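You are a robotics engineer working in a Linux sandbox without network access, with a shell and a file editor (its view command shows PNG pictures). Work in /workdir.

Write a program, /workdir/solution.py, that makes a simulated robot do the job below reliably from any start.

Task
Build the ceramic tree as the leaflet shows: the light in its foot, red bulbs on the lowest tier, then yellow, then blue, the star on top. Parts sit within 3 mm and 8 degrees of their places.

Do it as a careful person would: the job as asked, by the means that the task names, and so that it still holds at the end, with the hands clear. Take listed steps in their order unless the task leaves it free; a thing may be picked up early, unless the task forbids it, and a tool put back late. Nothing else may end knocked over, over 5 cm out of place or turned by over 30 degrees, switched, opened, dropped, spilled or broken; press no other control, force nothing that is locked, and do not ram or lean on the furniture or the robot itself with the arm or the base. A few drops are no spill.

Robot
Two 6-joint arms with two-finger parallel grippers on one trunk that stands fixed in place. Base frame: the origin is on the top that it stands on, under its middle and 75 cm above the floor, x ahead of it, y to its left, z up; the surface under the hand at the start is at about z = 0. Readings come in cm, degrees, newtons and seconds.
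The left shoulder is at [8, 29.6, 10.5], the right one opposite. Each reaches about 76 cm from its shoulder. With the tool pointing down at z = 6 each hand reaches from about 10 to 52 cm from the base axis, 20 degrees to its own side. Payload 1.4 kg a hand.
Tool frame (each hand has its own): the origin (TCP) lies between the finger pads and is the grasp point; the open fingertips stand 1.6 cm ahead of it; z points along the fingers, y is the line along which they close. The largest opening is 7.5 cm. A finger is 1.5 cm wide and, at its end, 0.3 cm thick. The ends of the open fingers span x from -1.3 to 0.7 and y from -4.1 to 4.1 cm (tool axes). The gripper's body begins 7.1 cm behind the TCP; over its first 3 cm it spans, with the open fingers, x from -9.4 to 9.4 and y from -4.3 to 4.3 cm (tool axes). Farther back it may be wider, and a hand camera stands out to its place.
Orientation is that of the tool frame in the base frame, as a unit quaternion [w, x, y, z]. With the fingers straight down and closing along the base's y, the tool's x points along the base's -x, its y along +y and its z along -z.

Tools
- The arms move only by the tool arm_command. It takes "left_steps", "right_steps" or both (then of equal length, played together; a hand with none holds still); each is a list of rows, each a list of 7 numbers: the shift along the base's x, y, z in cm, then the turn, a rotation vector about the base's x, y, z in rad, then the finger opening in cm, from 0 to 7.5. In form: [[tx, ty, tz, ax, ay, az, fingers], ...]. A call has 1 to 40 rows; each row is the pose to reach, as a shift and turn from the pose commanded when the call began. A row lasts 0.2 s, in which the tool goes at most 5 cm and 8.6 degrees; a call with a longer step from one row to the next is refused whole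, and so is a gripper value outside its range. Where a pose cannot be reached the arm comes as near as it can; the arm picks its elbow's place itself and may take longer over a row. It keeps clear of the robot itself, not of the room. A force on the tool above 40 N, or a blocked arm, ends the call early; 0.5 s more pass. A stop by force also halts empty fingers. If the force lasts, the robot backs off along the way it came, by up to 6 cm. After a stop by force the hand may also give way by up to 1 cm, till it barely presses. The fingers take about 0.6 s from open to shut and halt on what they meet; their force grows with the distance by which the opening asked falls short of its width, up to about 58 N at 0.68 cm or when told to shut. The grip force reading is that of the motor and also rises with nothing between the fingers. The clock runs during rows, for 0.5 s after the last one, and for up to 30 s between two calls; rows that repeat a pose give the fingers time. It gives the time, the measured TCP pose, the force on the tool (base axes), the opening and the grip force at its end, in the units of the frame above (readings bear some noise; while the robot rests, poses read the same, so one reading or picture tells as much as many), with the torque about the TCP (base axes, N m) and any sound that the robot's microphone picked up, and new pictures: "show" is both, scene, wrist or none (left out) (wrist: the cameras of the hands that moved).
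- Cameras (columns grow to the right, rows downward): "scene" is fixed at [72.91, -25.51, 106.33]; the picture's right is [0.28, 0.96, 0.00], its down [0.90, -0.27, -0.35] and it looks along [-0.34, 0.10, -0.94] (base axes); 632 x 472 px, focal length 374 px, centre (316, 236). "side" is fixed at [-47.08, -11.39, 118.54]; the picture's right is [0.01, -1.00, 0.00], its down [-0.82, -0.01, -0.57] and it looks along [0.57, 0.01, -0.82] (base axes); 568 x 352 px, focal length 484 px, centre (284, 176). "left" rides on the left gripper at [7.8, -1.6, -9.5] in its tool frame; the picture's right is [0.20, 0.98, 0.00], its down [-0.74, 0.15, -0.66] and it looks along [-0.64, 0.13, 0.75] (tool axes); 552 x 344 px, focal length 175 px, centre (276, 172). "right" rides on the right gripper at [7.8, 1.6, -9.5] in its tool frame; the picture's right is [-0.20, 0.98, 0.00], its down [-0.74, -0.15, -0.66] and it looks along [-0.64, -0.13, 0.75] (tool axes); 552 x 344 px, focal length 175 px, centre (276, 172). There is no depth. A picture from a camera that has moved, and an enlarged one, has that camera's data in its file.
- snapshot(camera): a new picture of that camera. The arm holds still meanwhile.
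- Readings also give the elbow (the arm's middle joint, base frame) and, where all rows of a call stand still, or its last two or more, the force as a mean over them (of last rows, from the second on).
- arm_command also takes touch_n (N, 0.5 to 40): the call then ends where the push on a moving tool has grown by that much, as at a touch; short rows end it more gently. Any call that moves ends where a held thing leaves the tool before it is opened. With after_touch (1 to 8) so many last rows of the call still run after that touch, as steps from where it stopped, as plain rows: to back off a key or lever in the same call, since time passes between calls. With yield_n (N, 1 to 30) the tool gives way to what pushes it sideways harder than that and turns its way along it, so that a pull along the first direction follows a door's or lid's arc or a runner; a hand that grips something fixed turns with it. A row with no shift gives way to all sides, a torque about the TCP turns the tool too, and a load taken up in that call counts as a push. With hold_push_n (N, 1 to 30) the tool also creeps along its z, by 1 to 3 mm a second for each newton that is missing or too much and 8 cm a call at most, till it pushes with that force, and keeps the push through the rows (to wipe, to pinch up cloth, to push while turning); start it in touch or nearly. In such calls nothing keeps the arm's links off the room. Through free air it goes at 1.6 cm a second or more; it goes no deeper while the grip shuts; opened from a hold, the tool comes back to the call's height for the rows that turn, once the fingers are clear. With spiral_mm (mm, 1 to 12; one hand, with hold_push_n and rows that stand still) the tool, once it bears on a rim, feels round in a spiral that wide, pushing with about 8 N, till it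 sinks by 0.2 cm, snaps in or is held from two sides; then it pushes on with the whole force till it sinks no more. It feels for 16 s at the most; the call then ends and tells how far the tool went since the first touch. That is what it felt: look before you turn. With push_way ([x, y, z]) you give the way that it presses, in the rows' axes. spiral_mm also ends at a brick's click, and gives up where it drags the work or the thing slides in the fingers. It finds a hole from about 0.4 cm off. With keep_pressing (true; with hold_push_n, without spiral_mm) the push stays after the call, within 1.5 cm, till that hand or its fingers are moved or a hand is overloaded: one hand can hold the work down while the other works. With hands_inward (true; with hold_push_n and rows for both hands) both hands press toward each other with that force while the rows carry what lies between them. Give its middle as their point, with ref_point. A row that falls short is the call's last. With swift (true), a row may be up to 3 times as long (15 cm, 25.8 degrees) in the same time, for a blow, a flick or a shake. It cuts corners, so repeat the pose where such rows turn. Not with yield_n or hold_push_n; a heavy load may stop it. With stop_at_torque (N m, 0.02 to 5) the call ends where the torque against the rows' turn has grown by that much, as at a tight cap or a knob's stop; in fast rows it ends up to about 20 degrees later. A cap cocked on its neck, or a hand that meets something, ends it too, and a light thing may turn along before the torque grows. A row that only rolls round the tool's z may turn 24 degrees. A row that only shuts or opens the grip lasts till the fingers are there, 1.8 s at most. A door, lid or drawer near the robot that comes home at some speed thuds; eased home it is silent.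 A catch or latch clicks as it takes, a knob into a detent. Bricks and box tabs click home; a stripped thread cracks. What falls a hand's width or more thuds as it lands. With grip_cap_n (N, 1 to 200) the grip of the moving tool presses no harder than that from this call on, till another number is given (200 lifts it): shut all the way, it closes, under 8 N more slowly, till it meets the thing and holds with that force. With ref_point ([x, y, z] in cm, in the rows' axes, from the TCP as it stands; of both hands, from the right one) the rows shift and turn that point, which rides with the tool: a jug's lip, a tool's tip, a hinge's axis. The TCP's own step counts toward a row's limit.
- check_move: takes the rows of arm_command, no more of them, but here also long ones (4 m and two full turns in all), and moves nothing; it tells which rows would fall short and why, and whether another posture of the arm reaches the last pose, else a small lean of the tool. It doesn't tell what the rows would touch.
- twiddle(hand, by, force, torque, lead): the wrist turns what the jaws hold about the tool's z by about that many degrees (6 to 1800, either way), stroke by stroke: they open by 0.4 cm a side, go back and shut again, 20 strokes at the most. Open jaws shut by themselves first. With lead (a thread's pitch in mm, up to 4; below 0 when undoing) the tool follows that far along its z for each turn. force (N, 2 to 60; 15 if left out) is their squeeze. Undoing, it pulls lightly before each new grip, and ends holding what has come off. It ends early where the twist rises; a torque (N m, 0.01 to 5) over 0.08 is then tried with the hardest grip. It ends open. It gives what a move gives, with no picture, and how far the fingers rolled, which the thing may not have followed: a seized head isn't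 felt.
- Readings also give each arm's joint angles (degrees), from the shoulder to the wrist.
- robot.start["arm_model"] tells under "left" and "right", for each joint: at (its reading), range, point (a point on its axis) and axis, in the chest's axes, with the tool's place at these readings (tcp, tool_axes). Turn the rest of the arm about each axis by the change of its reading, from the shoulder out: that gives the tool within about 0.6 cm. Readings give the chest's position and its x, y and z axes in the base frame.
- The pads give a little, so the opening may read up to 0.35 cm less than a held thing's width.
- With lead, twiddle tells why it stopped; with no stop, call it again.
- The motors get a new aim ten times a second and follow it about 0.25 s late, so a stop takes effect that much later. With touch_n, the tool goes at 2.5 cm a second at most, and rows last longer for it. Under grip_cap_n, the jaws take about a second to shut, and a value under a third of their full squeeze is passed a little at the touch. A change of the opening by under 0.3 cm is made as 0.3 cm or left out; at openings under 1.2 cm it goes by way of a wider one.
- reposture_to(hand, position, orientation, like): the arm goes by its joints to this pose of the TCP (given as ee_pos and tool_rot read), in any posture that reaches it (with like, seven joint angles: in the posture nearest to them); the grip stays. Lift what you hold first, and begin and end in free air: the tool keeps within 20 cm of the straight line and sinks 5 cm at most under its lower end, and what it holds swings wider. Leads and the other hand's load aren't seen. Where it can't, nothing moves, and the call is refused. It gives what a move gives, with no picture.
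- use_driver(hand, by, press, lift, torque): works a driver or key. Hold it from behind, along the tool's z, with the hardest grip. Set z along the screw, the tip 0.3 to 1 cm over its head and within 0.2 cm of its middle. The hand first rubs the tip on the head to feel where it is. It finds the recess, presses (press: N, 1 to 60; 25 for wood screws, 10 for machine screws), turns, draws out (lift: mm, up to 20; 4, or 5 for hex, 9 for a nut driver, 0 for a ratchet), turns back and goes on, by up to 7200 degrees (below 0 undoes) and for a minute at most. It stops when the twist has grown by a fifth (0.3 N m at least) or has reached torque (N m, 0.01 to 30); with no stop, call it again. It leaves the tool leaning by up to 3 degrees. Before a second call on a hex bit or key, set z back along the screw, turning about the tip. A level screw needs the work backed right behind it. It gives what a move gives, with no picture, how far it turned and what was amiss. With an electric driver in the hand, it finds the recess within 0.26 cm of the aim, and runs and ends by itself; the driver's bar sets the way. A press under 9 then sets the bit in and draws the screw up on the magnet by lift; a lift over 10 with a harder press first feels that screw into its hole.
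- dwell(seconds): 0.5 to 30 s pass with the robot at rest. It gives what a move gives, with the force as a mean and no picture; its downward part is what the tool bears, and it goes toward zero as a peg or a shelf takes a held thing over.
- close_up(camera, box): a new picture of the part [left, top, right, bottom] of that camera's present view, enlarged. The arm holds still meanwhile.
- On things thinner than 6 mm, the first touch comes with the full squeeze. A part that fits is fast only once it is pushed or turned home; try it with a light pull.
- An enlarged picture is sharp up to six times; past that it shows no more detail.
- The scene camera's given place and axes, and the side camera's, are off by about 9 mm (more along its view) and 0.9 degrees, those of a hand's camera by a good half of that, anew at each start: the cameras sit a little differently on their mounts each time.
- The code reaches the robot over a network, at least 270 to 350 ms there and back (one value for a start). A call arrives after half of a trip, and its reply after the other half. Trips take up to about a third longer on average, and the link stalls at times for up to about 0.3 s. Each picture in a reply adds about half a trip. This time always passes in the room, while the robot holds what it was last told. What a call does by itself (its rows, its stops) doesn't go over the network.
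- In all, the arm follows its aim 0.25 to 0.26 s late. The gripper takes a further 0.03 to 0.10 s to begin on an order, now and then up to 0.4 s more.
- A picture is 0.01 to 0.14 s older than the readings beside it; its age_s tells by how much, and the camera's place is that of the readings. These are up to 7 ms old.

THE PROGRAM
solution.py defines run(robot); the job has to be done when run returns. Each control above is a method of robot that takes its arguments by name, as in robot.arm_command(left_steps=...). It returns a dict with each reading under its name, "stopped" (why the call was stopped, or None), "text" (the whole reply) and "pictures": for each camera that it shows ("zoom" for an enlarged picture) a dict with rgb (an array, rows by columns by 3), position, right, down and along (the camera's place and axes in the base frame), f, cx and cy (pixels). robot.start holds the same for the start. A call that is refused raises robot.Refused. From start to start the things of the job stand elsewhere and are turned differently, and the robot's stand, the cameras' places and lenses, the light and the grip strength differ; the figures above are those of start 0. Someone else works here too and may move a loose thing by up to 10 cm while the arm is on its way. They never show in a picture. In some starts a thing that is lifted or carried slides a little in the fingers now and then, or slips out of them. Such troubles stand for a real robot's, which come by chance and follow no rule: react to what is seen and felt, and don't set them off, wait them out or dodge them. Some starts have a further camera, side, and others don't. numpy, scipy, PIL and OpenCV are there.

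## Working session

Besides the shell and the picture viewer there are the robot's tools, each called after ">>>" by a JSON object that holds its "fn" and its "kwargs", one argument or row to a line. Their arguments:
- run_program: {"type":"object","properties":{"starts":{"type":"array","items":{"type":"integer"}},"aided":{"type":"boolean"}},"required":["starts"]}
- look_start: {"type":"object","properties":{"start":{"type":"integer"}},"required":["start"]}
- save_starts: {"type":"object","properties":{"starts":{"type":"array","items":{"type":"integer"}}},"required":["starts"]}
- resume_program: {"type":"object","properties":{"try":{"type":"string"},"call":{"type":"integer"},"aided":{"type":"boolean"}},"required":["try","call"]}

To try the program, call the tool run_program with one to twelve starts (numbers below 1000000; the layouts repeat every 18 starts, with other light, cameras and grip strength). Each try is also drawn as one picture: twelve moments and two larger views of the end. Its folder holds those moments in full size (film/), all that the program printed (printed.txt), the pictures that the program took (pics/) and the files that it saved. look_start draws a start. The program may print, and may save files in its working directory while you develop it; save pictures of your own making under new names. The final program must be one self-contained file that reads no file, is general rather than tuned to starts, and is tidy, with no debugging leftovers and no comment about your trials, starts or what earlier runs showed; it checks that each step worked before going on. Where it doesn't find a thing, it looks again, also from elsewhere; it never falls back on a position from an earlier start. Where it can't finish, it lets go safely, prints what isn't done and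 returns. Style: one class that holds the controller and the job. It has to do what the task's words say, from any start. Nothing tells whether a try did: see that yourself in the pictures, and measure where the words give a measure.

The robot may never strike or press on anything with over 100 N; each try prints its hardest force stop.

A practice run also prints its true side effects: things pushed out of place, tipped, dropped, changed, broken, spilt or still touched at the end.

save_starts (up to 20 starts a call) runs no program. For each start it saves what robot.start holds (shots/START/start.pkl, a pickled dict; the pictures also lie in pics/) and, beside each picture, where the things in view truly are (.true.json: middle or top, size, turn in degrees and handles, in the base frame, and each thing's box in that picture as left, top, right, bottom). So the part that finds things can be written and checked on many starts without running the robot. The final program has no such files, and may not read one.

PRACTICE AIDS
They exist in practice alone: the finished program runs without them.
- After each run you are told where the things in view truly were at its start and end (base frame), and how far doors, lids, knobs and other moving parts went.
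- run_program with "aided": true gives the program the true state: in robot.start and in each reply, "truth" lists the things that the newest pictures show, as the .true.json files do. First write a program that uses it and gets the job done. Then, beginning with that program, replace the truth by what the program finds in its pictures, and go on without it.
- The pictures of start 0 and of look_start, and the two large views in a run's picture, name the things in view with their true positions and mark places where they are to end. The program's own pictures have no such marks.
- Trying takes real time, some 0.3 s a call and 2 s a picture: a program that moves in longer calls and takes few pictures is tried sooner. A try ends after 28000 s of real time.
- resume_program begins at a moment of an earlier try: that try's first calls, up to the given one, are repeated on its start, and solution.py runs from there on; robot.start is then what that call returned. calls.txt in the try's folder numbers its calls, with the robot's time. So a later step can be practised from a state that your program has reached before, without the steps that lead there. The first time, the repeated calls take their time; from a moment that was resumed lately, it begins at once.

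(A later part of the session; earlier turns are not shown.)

>>> {"fn": "run_program", "kwargs": {
  "starts": [11,14,7,15]
}}

```text
start 11: the program ran to its end; ended at 886 s after 580 calls; force stops 0; side effects: none; picture: runs/015_start11/film.png
truly, at the start (base frame, cm): tree foot middle [39.4, -21.0, 2.8], turned -44.0 degrees; battery light middle [50.9, -18.3, 1.3], turned 126.0 degrees; large tree tier middle [57.3, -49.7, 3.0], turned -55.0 degrees; red peg bulb middle [22.3, -20.3, 1.9], turned -162.0 degrees; red peg bulb middle [44.3, -11.3, 1.9], turned 123.0 degrees; red peg bulb middle [30.6, -27.5, 1.9], turned 172.0 degrees; medium tree tier middle [58.0, -27.4, 2.8], turned -44.0 degrees; yellow peg bulb middle [32.0, 7.7, 1.9], turned 66.0 degrees; yellow peg bulb middle [23.6, 15.8, 1.9], turned -140.0 degrees; yellow peg bulb middle [26.4, 1.8, 1.9], turned 21.0 degrees; small tree tier middle [12.9, 6.8, 2.6], turned -70.0 degrees; blue peg bulb middle [1.5, -8.4, 1.9], turned -85.0 degrees; blue peg bulb middle [28.2, 18.4, 1.9], turned -45.0 degrees; blue peg bulb middle [21.9, -29.1, 1.9], turned 56.0 degrees; blue peg bulb middle [32.7, 13.3, 1.9], turned 0.0 degrees; tree tip middle [35.8, 2.9, 2.6], turned 43.0 degrees
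truly, at the end (base frame, cm): tree foot middle [39.4, -21.0, 2.8], turned -44.0 degrees; battery light middle [39.4, -20.9, 5.7], turned 66.0 degrees; large tree tier middle [39.5, -21.0, 7.0], turned 46.0 degrees; red peg bulb middle [39.4, -13.9, 6.6], turned 153.0 degrees; red peg bulb middle [39.6, -28.1, 6.6], turned 159.0 degrees; red peg bulb middle [32.3, -21.1, 6.6], turned 91.0 degrees; medium tree tier middle [39.5, -21.0, 11.2], turned 46.0 degrees; yellow peg bulb middle [35.4, -17.0, 11.0], turned -167.0 degrees; yellow peg bulb middle [35.6, -25.2, 11.0], turned 103.0 degrees; small tree tier middle [39.6, -21.0, 15.0], turned -131.0 degrees; blue peg bulb middle [39.9, -25.5, 15.0], turned 171.0 degrees; blue peg bulb middle [35.1, -21.3, 15.0], turned -87.0 degrees; blue peg bulb middle [39.3, -16.6, 15.0], turned 78.0 degrees; tree tip middle [39.5, -21.0, 18.6], turned 50.0 degrees; gold star middle [39.6, -21.0, 22.6], turned 16.0 degrees
Trying again: the right hand has lost sight of its work
Trying again: the right arm does not come to its aim
Trying again: the right arm does not come to its aim

start 14: the program ran to its end; ended at 1731 s after 1136 calls; force stops 0; side effects: none; picture: runs/015_start14/film.png
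truly, at the start (base frame, cm): tree foot middle [36.0, -25.9, 2.8], turned -46.0 degrees; battery light middle [26.1, -37.2, 1.3], turned -176.0 degrees; large tree tier middle [50.9, -52.7, 3.0], turned -72.0 degrees; red peg bulb middle [18.8, -15.7, 1.9], turned 113.0 degrees; red peg bulb middle [26.5, 3.3, 1.9], turned 44.0 degrees; red peg bulb middle [22.6, 5.0, 1.9], turned -72.0 degrees; red peg bulb middle [37.9, 1.8, 1.9], turned 127.0 degrees; medium tree tier middle [56.8, -24.0, 2.8], turned -42.0 degrees; yellow peg bulb middle [39.4, -14.6, 1.9], turned -139.0 degrees; yellow peg bulb middle [7.2, -3.0, 1.9], turned 27.0 degrees; yellow peg bulb middle [43.0, -42.2, 1.9], turned 129.0 degrees; yellow peg bulb middle [20.2, -23.1, 1.9], turned -59.0 degrees; small tree tier middle [17.3, 9.7, 2.6], turned -38.0 degrees; blue peg bulb middle [45.7, -29.7, 1.9], turned 150.0 degrees; blue peg bulb middle [33.0, 10.3, 1.9], turned -116.0 degrees; blue peg bulb middle [11.8, 0.1, 1.9], turned -163.0 degrees
truly, at the end (base frame, cm): tree foot middle [36.1, -25.8, 2.8], turned -46.0 degrees; battery light middle [36.1, -25.8, 5.7], turned 145.0 degrees; large tree tier middle [36.2, -25.8, 7.0], turned 44.0 degrees; red peg bulb middle [36.0, -33.0, 6.6], turned -6.0 degrees; red peg bulb middle [36.4, -18.7, 6.6], turned -173.0 degrees; medium tree tier middle [36.3, -25.8, 11.2], turned 44.0 degrees; yellow peg bulb middle [32.2, -29.8, 11.0], turned -123.0 degrees; yellow peg bulb middle [32.4, -21.7, 11.0], turned -120.0 degrees; yellow peg bulb middle [40.3, -30.0, 11.0], turned -75.0 degrees; small tree tier middle [36.3, -25.8, 15.0], turned -48.0 degrees; blue peg bulb middle [36.6, -21.4, 15.0], turned 7.0 degrees; blue peg bulb middle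 [31.9, -25.6, 15.0], turned -162.0 degrees; blue peg bulb middle [36.1, -30.3, 15.0], turned 59.0 degrees; tree tip middle [36.4, -25.8, 18.6], turned -49.0 degrees; gold star middle [36.4, -25.8, 22.6], turned 15.0 degrees
Trying again: the yellow bulb does not go into its place
Trying again: the right hand has lost sight of its work
Trying again: the right hand has lost sight of its work
Trying again: the right hand has lost sight of its work
Trying again: the right hand has lost sight of its work
Trying again: the right hand has lost sight of its work
Trying again: the right hand has lost sight of its work
Trying again: the tip does not go into its place
Trying again: the tip does not go into its place
Trying again: the tip does not go into its place
Trying again: the tip does not go into its place
Trying again: the tip does not go into its place
Trying again: the tip does not go into its place
Trying again: the tip does not go into its place
Trying again: the tip does not go into its place
Trying again: the tip does not go into its place
Trying again: the tip does not go into its place
Trying again: the right hand has lost sight of its work

start 7: the program ran to its end; ended at 3063 s after 1365 calls; force stops 0; side effects: none; picture: runs/015_start7/film.png
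truly, at the start (base frame, cm): tree foot middle [40.8, -19.0, 2.8], turned -49.0 degrees; battery light middle [50.9, -36.8, 1.3], turned 24.0 degrees; large tree tier middle [59.1, -46.4, 3.0], turned 136.0 degrees; red peg bulb middle [28.3, -29.9, 1.9], turned -18.0 degrees; red peg bulb middle [43.6, -0.8, 1.9], turned 104.0 degrees; red peg bulb middle [4.7, -7.6, 1.9], turned -27.0 degrees; red peg bulb middle [45.6, -8.9, 1.9], turned 126.0 degrees; medium tree tier middle [58.0, -24.0, 2.8], turned -45.0 degrees; yellow peg bulb middle [38.2, 3.8, 1.9], turned -95.0 degrees; yellow peg bulb middle [14.8, -29.4, 1.9], turned -110.0 degrees; yellow peg bulb middle [32.1, -36.2, 1.9], turned 27.0 degrees; yellow peg bulb middle [34.7, -3.4, 1.9], turned -125.0 degrees; small tree tier middle [16.2, 8.9, 2.6], turned 17.0 degrees; blue peg bulb middle [29.3, -21.9, 1.9], turned 173.0 degrees; blue peg bulb middle [45.4, -29.1, 1.9], turned 76.0 degrees; blue peg bulb middle [24.6, 5.1, 1.9], turned -121.0 degrees
truly, at the end (base frame, cm): tree foot middle [40.8, -19.0, 2.8], turned -49.0 degrees; battery light middle [40.7, -19.0, 5.7], turned 51.0 degrees; large tree tier middle [40.8, -18.9, 7.0], turned -138.0 degrees; red peg bulb middle [33.6, -18.6, 6.6], turned -46.0 degrees; red peg bulb middle [41.1, -11.8, 6.6], turned 117.0 degrees; red peg bulb middle [40.3, -26.1, 6.6], turned -121.0 degrees; red peg bulb middle [47.9, -19.3, 6.6], turned 93.0 degrees; medium tree tier middle [40.8, -18.9, 11.2], turned 43.0 degrees; yellow peg bulb middle [36.6, -22.8, 11.0], turned -108.0 degrees; yellow peg bulb middle [44.7, -23.1, 11.0], turned -174.0 degrees; yellow peg bulb middle [44.9, -15.0, 11.0], turned 10.0 degrees; yellow peg bulb middle [36.8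, -14.8, 11.0], turned -126.0 degrees; small tree tier middle [26.2, 1.4, 5.3], turned -1.0 degrees; blue peg bulb middle [29.3, -21.9, 1.9], turned 173.0 degrees; blue peg bulb middle [45.4, -29.1, 1.9], turned 76.0 degrees; blue peg bulb middle [23.9, 5.9, 0.6], turned -135.0 degrees
Trying again: the right arm was stopped: stopped in row 9 (right hand): the held thing left the tool; the commanded pose is now the measured one
Trying again: no small tier is to be seen
Trying again: no small tier is to be seen
Trying again: no small tier is to be seen
Trying again: no small tier is to be seen
Trying again: no small tier is to be seen
Trying again: no small tier is to be seen
Trying again: no small tier is to be seen
Trying again: no small tier is to be seen
Trying again: no small tier is to be seen
Trying again: no small tier is to be seen
Trying again: no small tier is to be seen

start 15: the program ran to its end; ended at 80 s after 54 calls; force stops 0; side effects: tree light is still touched; picture: runs/015_start15/film.png
truly, at the start (base frame, cm): tree foot middle [39.6, -21.0, 2.8], turned 140.0 degrees; battery light middle [44.8, -35.3, 1.3], turned 143.0 degrees; large tree tier middle [65.4, -38.5, 3.0], turned 136.0 degrees; red peg bulb middle [24.3, 7.5, 1.9], turned 128.0 degrees; red peg bulb middle [7.1, -13.6, 1.9], turned -29.0 degrees; red peg bulb middle [24.3, -24.8, 1.9], turned 162.0 degrees; red peg bulb middle [44.1, -9.1, 1.9], turned -52.0 degrees; medium tree tier middle [58.0, -24.0, 2.8], turned -45.0 degrees; yellow peg bulb middle [37.1, 2.8, 1.9], turned -132.0 degrees; yellow peg bulb middle [48.5, -29.7, 1.9], turned 178.0 degrees; yellow peg bulb middle [29.2, 2.2, 1.9], turned 165.0 degrees; yellow peg bulb middle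 [6.1, -8.0, 1.9], turned -112.0 degrees; small tree tier middle [8.4, 8.2, 2.6], turned 20.0 degrees; blue peg bulb middle [51.6, -14.8, 1.9], turned -19.0 degrees; blue peg bulb middle [17.3, -16.9, 1.9], turned -52.0 degrees; blue peg bulb middle [39.5, 12.4, 1.9], turned -6.0 degrees
truly, at the end (base frame, cm): tree foot middle [38.0, -27.6, 2.8], turned 140.0 degrees; battery light middle [39.3, -21.2, 10.8], turned 125.0 degrees; large tree tier middle [65.4, -38.5, 3.0], turned 136.0 degrees; red peg bulb middle [24.3, 7.5, 1.9], turned 128.0 degrees; red peg bulb middle [7.1, -13.6, 1.9], turned -29.0 degrees; red peg bulb middle [24.3, -24.8, 1.9], turned 162.0 degrees; red peg bulb middle [44.1, -9.1, 1.9], turned -52.0 degrees; medium tree tier middle [58.0, -24.0, 2.8], turned -45.0 degrees; yellow peg bulb middle [37.1, 2.8, 1.9], turned -132.0 degrees; yellow peg bulb middle [48.5, -29.7, 1.9], turned 178.0 degrees; yellow peg bulb middle [29.2, 2.2, 1.9], turned 165.0 degrees; yellow peg bulb middle [6.1, -8.0, 1.9], turned -112.0 degrees; small tree tier middle [8.4, 8.2, 2.6], turned 20.0 degrees; blue peg bulb middle [51.6, -14.8, 1.9], turned -19.0 degrees; blue peg bulb middle [17.3, -16.9, 1.9], turned -52.0 degrees; blue peg bulb middle [39.5, 12.4, 1.9], turned -6.0 degrees
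EXC ValueError: The truth value of an array with more than one element is ambiguous. Use a.any() or a.all()
```

```bash
cd /workdir; for d in runs/015_*; do echo $d; grep -E "PLAN|MISHAP|REL down|END|Trace|TEXT" $d/dbg.txt | cut -c1-150 | sed -e 's/ tilt \[.*//' -e 's/ cost / c/' | head -70; done | head -150
```

```text
runs/015_start11
  40    73 PLAN light [ 51.8 -18.4   0. ] right tilt 15 c3.8 -> foot 0 [ 39.9 -21.    4.4] 0.0s
  61   107   REL down [0.   0.05 0.08]
  64   110 PLAN large tier [ 57.2 -50.1  -0. ] right tilt 38 c3.9 -> foot 0 [ 39.8 -21.2   4. ] 0.0s
  83   153   REL down [ 0.09 -0.03 -0.04]
  86   158 PLAN red bulb [ 26.7 -38.9   0. ] right tilt 7 c3.4 -> large tier 1 [ 32.5 -21.4   4.8] 0.2s
 101   188   REL down [ 0.07  0.04 -0.01]
 104   192 PLAN red bulb [ 44.8 -11.8  -0. ] right tilt 15 c3.4 -> large tier 3 [ 46.8 -21.4   4.8] 0.2s
 125   225   REL down [-0.97  0.2   0.46]
 128   232 MISHAP the right hand has lost sight of its work
 129   236 PLAN red bulb [ 0.4 -0.1  2.3] right tilt 15 c1.8 -> large tier 0 [ 40.9 -14.3   4.8] 0.0s
 135   255   REL down [-0.02  0.11  0.5 ]
 142   275   REL down [0.18 0.27 0.1 ]
 145   283 PLAN red bulb [ 22.6 -20.3  -0. ] right tilt 15 c3.7 -> large tier 3 [ 46.9 -21.5   4.8] 0.1s
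 166   333   REL down [ 0.16 -0.04  0.18]
 169   338 PLAN red bulb [ 30.8 -27.8  -0. ] right tilt 7 c3.9 -> large tier 2 [ 39.8 -28.5   4.8] 0.1s
 188   380   REL down [ 0.01 -0.07 -0.06]
 191   386 PLAN medium tier [ 58.2 -28.1  -0. ] right tilt 30 c3.8 -> large tier 0 [ 39.7 -21.4   8.4] 0.0s
 216   441   REL down [0.   0.02 0.07]
 219   448 PLAN yellow bulb [ 47.8 -42.2   0. ] right tilt 15 c3.4 -> medium tier 2 [ 35.7 -25.5   9.2] 0.3s
 238   488   REL down [0.02 0.03 0.77]
 243   499   REL down [ 0.27  0.13 -0.23]
 246   504 PLAN yellow bulb [32.8  7.8 -0. ] right tilt 22 c3.6 -> medium tier 0 [ 43.8 -17.3   9.2] 0.3s
 265   541   REL down [0.07 0.02 0.8 ]
 274   558   REL down [ 0.29  0.06 -0.24]
 277   563 PLAN yellow bulb [24.4 15.9 -0. ] right tilt 22 c3.7 -> medium tier 1 [ 35.6 -17.3   9.2] 0.2s
 298   602   REL down [0.12 0.07 0.82]
 305   620   REL down [ 0.36 -0.07  0.04]
 308   626 PLAN yellow bulb [27.1  1.7  0. ] right tilt 15 c4.4 -> medium tier 3 [ 43.8 -25.4   9.2] 0.1s
 331   673   REL down [-0.04 -0.02  0.8 ]
 340   689   REL down [ 0.27 -0.15 -0.25]
 343   693 PLAN small tier [13.4  7.   0. ] right tilt 30 c3.7 -> medium tier 0 [ 39.7 -21.3  12.4] 0.0s
 346   699    TEXT right hand out of reach, approached as far as the arm can: row 5 (row 5: the arm would meet the robot's body; short by 1.3 cm and 0
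 348   702    TEXT right hand out of reach, approached as far as the arm can: row 2 (row 2: the arm would meet the robot's body; short by 1.1 cm and 0
 350   704    TEXT right hand out of reach, approached as far as the arm can: row 2 (row 2: the arm would meet the robot's body; short by 1.0 cm and 0
 352   706    TEXT right hand out of reach, approached as far as the arm can: row 2 (row 2: the arm would meet the robot's body; short by 1.0 cm and 0
 354   708    TEXT right hand out of reach, approached as far as the arm can: row 2 (row 2: the arm would meet the robot's body; short by 0.5 cm and 0
 356   710    TEXT right hand out of reach, approached as far as the arm can: row 2 (row 2: the arm would meet the robot's body; short by 1.1 cm and 0
 358   712    TEXT right hand out of reach, approached as far as the arm can: row 2 (row 2: the arm would meet the robot's body; short by 1.1 cm and 0
 359   713 MISHAP the right arm does not come to its aim
 360   715 PLAN small tier [13.4  7.   0. ] right tilt 38 c5.2 -> medium tier 0 [ 39.8 -21.3  12.4] 0.0s
 385   769   REL down [0.06 0.05 0.02]
 388   777 PLAN blue bulb [29.2 18.5  0. ] right tilt 30 c4.0 -> small tier 1 [ 35.3 -21.3  13.2] 0.3s
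 407   819   REL down [0.06 0.01 0.77]
 412   833   REL down [ 0.34 -0.04 -0.21]
 415   840 PLAN blue bulb [33.6 13.2  0. ] right tilt 22 c4.5 -> small tier 3 [ 44.3 -21.4  13.2] 0.2s
 434   873   REL down [0.11 0.01 0.82]
 443   892   REL down [ 0.33 -0.12  0.09]
 446   898 PLAN blue bulb [ 22.1 -29.2   0. ] left tilt 45 c5.0 -> small tier 0 [ 39.9 -16.9  13.2] 0.1s
 471   951   REL down [ 0.11 -0.11 -0.03]
 474   958 PLAN blue bulb [ 1.8 -8.2  0. ] right tilt 30 c5.6 -> small tier 2 [ 39.8 -25.8  13.3] 0.1s
 476   965    TEXT right hand out of reach, approached as far as the arm can: row 21 (row 21: the arm would meet the robot's body; short by 0.4 cm and
 478   967    TEXT right hand out of reach, approached as far as the arm can: row 2 (row 2: the arm would meet the robot's body; short by 2.8 cm and 5
 480   970    TEXT right hand out of reach, approached as far as the arm can: row 2 (row 2: the arm would meet the robot's body; short by 3.1 cm and 5
 482   972    TEXT right hand out of reach, approached as far as the arm can: row 2 (row 2: the arm would meet the robot's body; short by 0.7 cm and 1
 484   974    TEXT right hand out of reach, approached as far as the arm can: row 3 (row 3: the arm would meet the robot's body; short by 1.4 cm and 1
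 486   976    TEXT right hand out of reach, approached as far as the arm can: row 2 (row 2: the arm would meet the robot's body; short by 0.4 cm and 0
 488   979    TEXT right hand out of reach, approached as far as the arm can: row 2 (row 2: the arm would meet the robot's body; short by 0.4 cm and 0
 490   981    TEXT right hand out of reach, approached as far as the arm can: row 2 (row 2: the arm would meet the robot's body; short by 0.4 cm and 0
 492   983    TEXT right hand out of reach, approached as far as the arm can: row 2 (row 2: the arm would meet the robot's body; short by 0.4 cm and 0
 494   986    TEXT right hand out of reach, approached as far as the arm can: row 3 (row 3: the arm would meet the robot's body; short by 1.2 cm and 1
 495   986 MISHAP the right arm does not come to its aim
 495   987 PLAN blue bulb [ 1.7 -8.2 -0. ] right tilt -30 c7.4 -> small tier 2 [ 39.8 -25.8  13.2] 0.1s
 513  1028   REL down [0.14 0.02 0.22]
 516  1038 PLAN tip [36.5  2.6 -0. ] right tilt 30 c3.1 -> small tier 0 [ 39.8 -21.3  16. ] 0.1s
 540  1096   REL down [0.22 0.09 1.39]
 547  1117   REL down [0.51 0.09 0.71]
 554  1138   REL down [ 0.25 -0.03  0.17]
 557  1144 PLAN star [20.5 -1.6  0.9] right tilt 38 c3.9 -> tip 0 [ 39.9 -21.3  20.1] 0.0s
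 576  1194   REL down [ 0.11 -0.02  0.01]
 580  1202 END robot time 1152 clock 886
runs/015_start14
 105   204 PLAN light [ 25.9 -38.    0. ] right tilt 7 c3.8 -> foot 0 [ 36.1 -24.1   4.4] 0.0s
 120   229   REL down [ 0.02 -0.04  0.19]
 137   262 PLAN large tier [ 51.1 -52.4   0. ] right tilt 30 c3.8 -> foot 0 [ 36.3 -24.3   4. ] 0.0s
 156   317   REL down [ 0.17 -0.08 -0.11]
 159   323 PLAN red bulb [26.1  4.1 -0. ] right tilt 15 c3.3 -> large tier 3 [ 43.8 -24.7   4.8] 0.4s
 178   367   REL down [ 0.22  0.02 -0.08]
 181   373 PLAN red bulb [37.5  3.   0. ] right tilt 15 c3.5 -> large tier 0 [ 36.6 -17.5   4.7] 0.3s
 196   403   REL down [0.08 0.04 0.8 ]
 201   415   REL down [ 0.08  0.22 -0.23]
 204   423 PLAN red bulb [22.2  5.9  0. ] right tilt 15 c3.6 -> large tier 1 [ 29.6 -24.7   4.8] 0.2s
 223   467   REL down [ 0.12  0.01 -0.07]
 226   473 PLAN red bulb [ 19.1 -15.2  -0. ] right tilt 7 c4.0 -> large tier 2 [ 36.9 -31.7   4.8] 0.1s
 243   509   REL down [ 0.02 -0.09  0.03]
 246   513 PLAN medium tier [ 57.5 -21.9  -0. ] right tilt 30 c3.9 -> large tier 0 [ 36.8 -24.5   8.4] 0.0s
 267   551   REL down [0.01 0.   0.  ]
 270   556 PLAN yellow bulb [ 44.5 -40.7   0. ] right tilt 15 c3.5 -> medium tier 0 [ 40.8 -20.5   9.2] 0.2s
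 290   589   REL down [ 0.14  0.03 -0.03]
 293   594 PLAN yellow bulb [ 39.8 -13.3  -0. ] right tilt 7 c4.5 -> medium tier 2 [ 32.8 -28.7   9.2] 0.2s
 311   628   REL down [ 0.01  0.05 -0.04]
 314   632 PLAN yellow bulb [ 7.  -2.6  0. ] right tilt 30 c4.7 -> medium tier 1 [ 32.7 -20.6   9.2] 0.1s
 332   675   REL down [0.27 0.04 0.18]
 350   701 PLAN yellow bulb [ 20.7 -22.5  -0. ] right tilt 15 c4.3 -> medium tier 3 [ 41.  -28.5   9.2] 0.1s
 368   735   REL down [-0.39  0.25  0.68]
 375   751   REL down [ 0.64 -0.43  0.51]
 380   766   REL down [0.51 0.47 0.65]
 389   790   REL down [ 0.04 -0.09  0.54]
 396   807   REL down [ 0.16 -0.07  0.54]
 405   830   REL down [ 0.47 -0.49  0.39]
 406   833 MISHAP the yellow bulb does not go into its place
 407   836 PLAN yellow bulb [ 0.5 -0.   2.5] right tilt 15 c2.1 -> medium tier 3 [ 41.1 -28.5   9.3] 0.0s
 415   853   REL down [-0.03  0.05  0.6 ]
 422   867   REL down [ 0.28 -0.2  -0.03]
 425   875 PLAN small tier [16.7 10.5 -0. ] right tilt 30 c3.9 -> medium tier 0 [ 36.9 -24.5  12.5] 0.0s
 446   917   REL down [0.07 0.01 0.08]
 449   923 PLAN blue bulb [32.6 11.8  0. ] right tilt 22 c3.9 -> small tier 1 [ 32.6 -24.7  13.2] 0.3s
 468   960   REL down [0.13 0.04 0.11]
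 471   968 PLAN blue bulb [11.6  0.7  0. ] right tilt 22 c4.0 -> small tier 3 [ 41.4 -24.4  13.2] 0.2s
 488  1002   REL down [ 0.15 -0.07 -0.11]
 491  1011 PLAN blue bulb [36.5 20.2  0. ] right tilt 38 c5.0 -> small tier 2 [ 37.1 -29.   13.2] 0.1s
 515  1064   REL down [0.44 0.34 0.67]
 524  1087   REL down [ 0.41  0.3  -0.22]
 527  1095 PLAN blue bulb [ 46.8 -28.1  -0. ] right tilt -38 c7.0 -> small tier 0 [ 36.7 -20.1  13.2] 0.0s
 535  1108 MISHAP the right hand has lost sight of its work
 536  1110 PLAN blue bulb [ 46.8 -28.1  -0. ] right tilt -38 c9.2 -> small tier 0 [ 36.8 -20.1  13.2] 0.0s
 543  1119 MISHAP the right hand has lost sight of its work
 544  1122 PLAN blue bulb [ 46.8 -28.1  -0. ] right tilt -38 c10.3 -> small tier 0 [ 36.8 -20.1  13.2] 0.0s
 551  1130 MISHAP the right hand has lost sight of its work
 552  1132 PLAN blue bulb [ 46.8 -28.1  -0. ] right tilt -30 c11.2 -> small tier 0 [ 36.8 -20.1  13.2] 0.0s
 559  1143 MISHAP the right hand has lost sight of its work
 560  1145 PLAN blue bulb [ 46.8 -28.1  -0. ] right tilt -38 c14.0 -> small tier 0 [ 36.8 -20.1  13.2] 0.5s
 567  1156 MISHAP the right hand has lost sight of its work
 568  1158 PLAN blue bulb [ 46.8 -28.1  -0. ] right tilt -38 c12.6 -> small tier 0 [ 36.8 -20.1  13.2] 0.5s
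 575  1167 MISHAP the right hand has lost sight of its work
 576  1170 PLAN blue bulb [ 46.8 -28.1  -0. ] right tilt -30 c15.2 -> small tier 0 [ 36.8 -20.1  13.2] 0.5s
 599  1223   REL down [ 0.08 -0.03  0.35]
 604  1239 PLAN tip [40.2 -3.5 -0. ] right tilt 30 c3.2 -> small tier 0 [ 37.  -24.5  16. ] 0.1s
 623  1291   REL down [0.44 0.01 1.87]
 630  1319   REL down [-0.34 -0.09  1.44]
 635  1339   REL down [0.57 0.1  1.87]
 640  1356   REL down [-0.32 -0.07  1.44]
 645  1372   REL down [0.37 0.22 1.86]
 650  1388   REL down [0.37 0.04 1.87]
 651  1393 MISHAP the tip does not go into its place
 652  1395 PLAN tip [2.3 0.1 4.5] right tilt 38 c1.5 -> small tier 0 [ 37.  -24.5  16. ] 0.0s
 662  1419   REL down [0.53 0.12 1.91]
 669  1434   REL down [-0.38 -0.07  1.45]
 674  1448   REL down [0.74 0.12 1.95]
 681  1465   REL down [-0.28 -0.1   1.59]
 688  1484   REL down [0.48 0.09 1.9 ]
 693  1497   REL down [-0.33 -0.1   1.53]
runs/015_start15
  39    70 PLAN light [ 45.2 -35.6   0. ] right tilt 15 c3.6 -> foot 0 [ 39.8 -21.2   4.4] 0.0s
  54    91 MISHAP The truth value of an array with more than one element is ambiguous. Use a.any() or a.all()
  54    91 Traceback (most recent call last):
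  54    91 END robot time 86 clock 78
runs/015_start7
  33    57 PLAN light [ 52.2 -36.8   0. ] right tilt 22 c3.8 -> foot 0 [ 41.9 -18.8   4.4] 0.0s
  58    98   REL down [-0.04 -0.01  0.1 ]
```

```bash
cd /workdir; ls; ls dev runs | head -100; wc -l dev/p*.py; cat dev/build.sh; cat solution.py
```

```text
dev
mont.py
pics
runs
shots
solution.py
start0
tmp
dev:
P.pkl
P2.pkl
P3.pkl
V.pkl
V2.pkl
V3.pkl
__pycache__
base.py
build.sh
cal0.py
cal1.py
cal13.pkl
col0.py
crop.py
fing0.py
fit0.py
fr0.py
fr1.py
fr2.py
fr3.py
fr4.py
harness.py
kin.py
layouts.py
leaf0.py
leaf1.py
leaf2.py
leaf3.py
mv0.py
mv1.py
mv2.py
ortho.py
ov.py
p1_geom.py
p2_things.py
p3_filter.py
p4_vision.py
p5_motion.py
p6_job.py
p7_plan.py
p8_hands.py
p9_job.py
sfit.py
sfit_fing.py
sfit_fing2.py
sfit_parts.py
sfit_parts2.py
shapes0.py
sview.py
t_off.py
t_start.py
tree.py

runs:
002_start14
004_start16
005_start12
006_start13
007_start12
008_start31
009_start11
010_start11
011_start11
012_start11
013_start11
013_start14
014_start11
015_start11
015_start14
015_start15
015_start7
  359 dev/p1_geom.py
  214 dev/p2_things.py
  175 dev/p3_filter.py
  267 dev/p4_vision.py
  151 dev/p5_motion.py
   85 dev/p6_job.py
   80 dev/p7_plan.py
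  132 dev/p8_hands.py
   69 dev/p9_job.py
 1532 total
#!/bin/bash
cd /workdir/dev && cat p[1-9]_*.py > tree.py && python3 -m py_compile tree.py
import sys; sys.path.insert(0,'/workdir/dev')
from harness import *
def run(robot): session(robot,lambda D:D.build())
```

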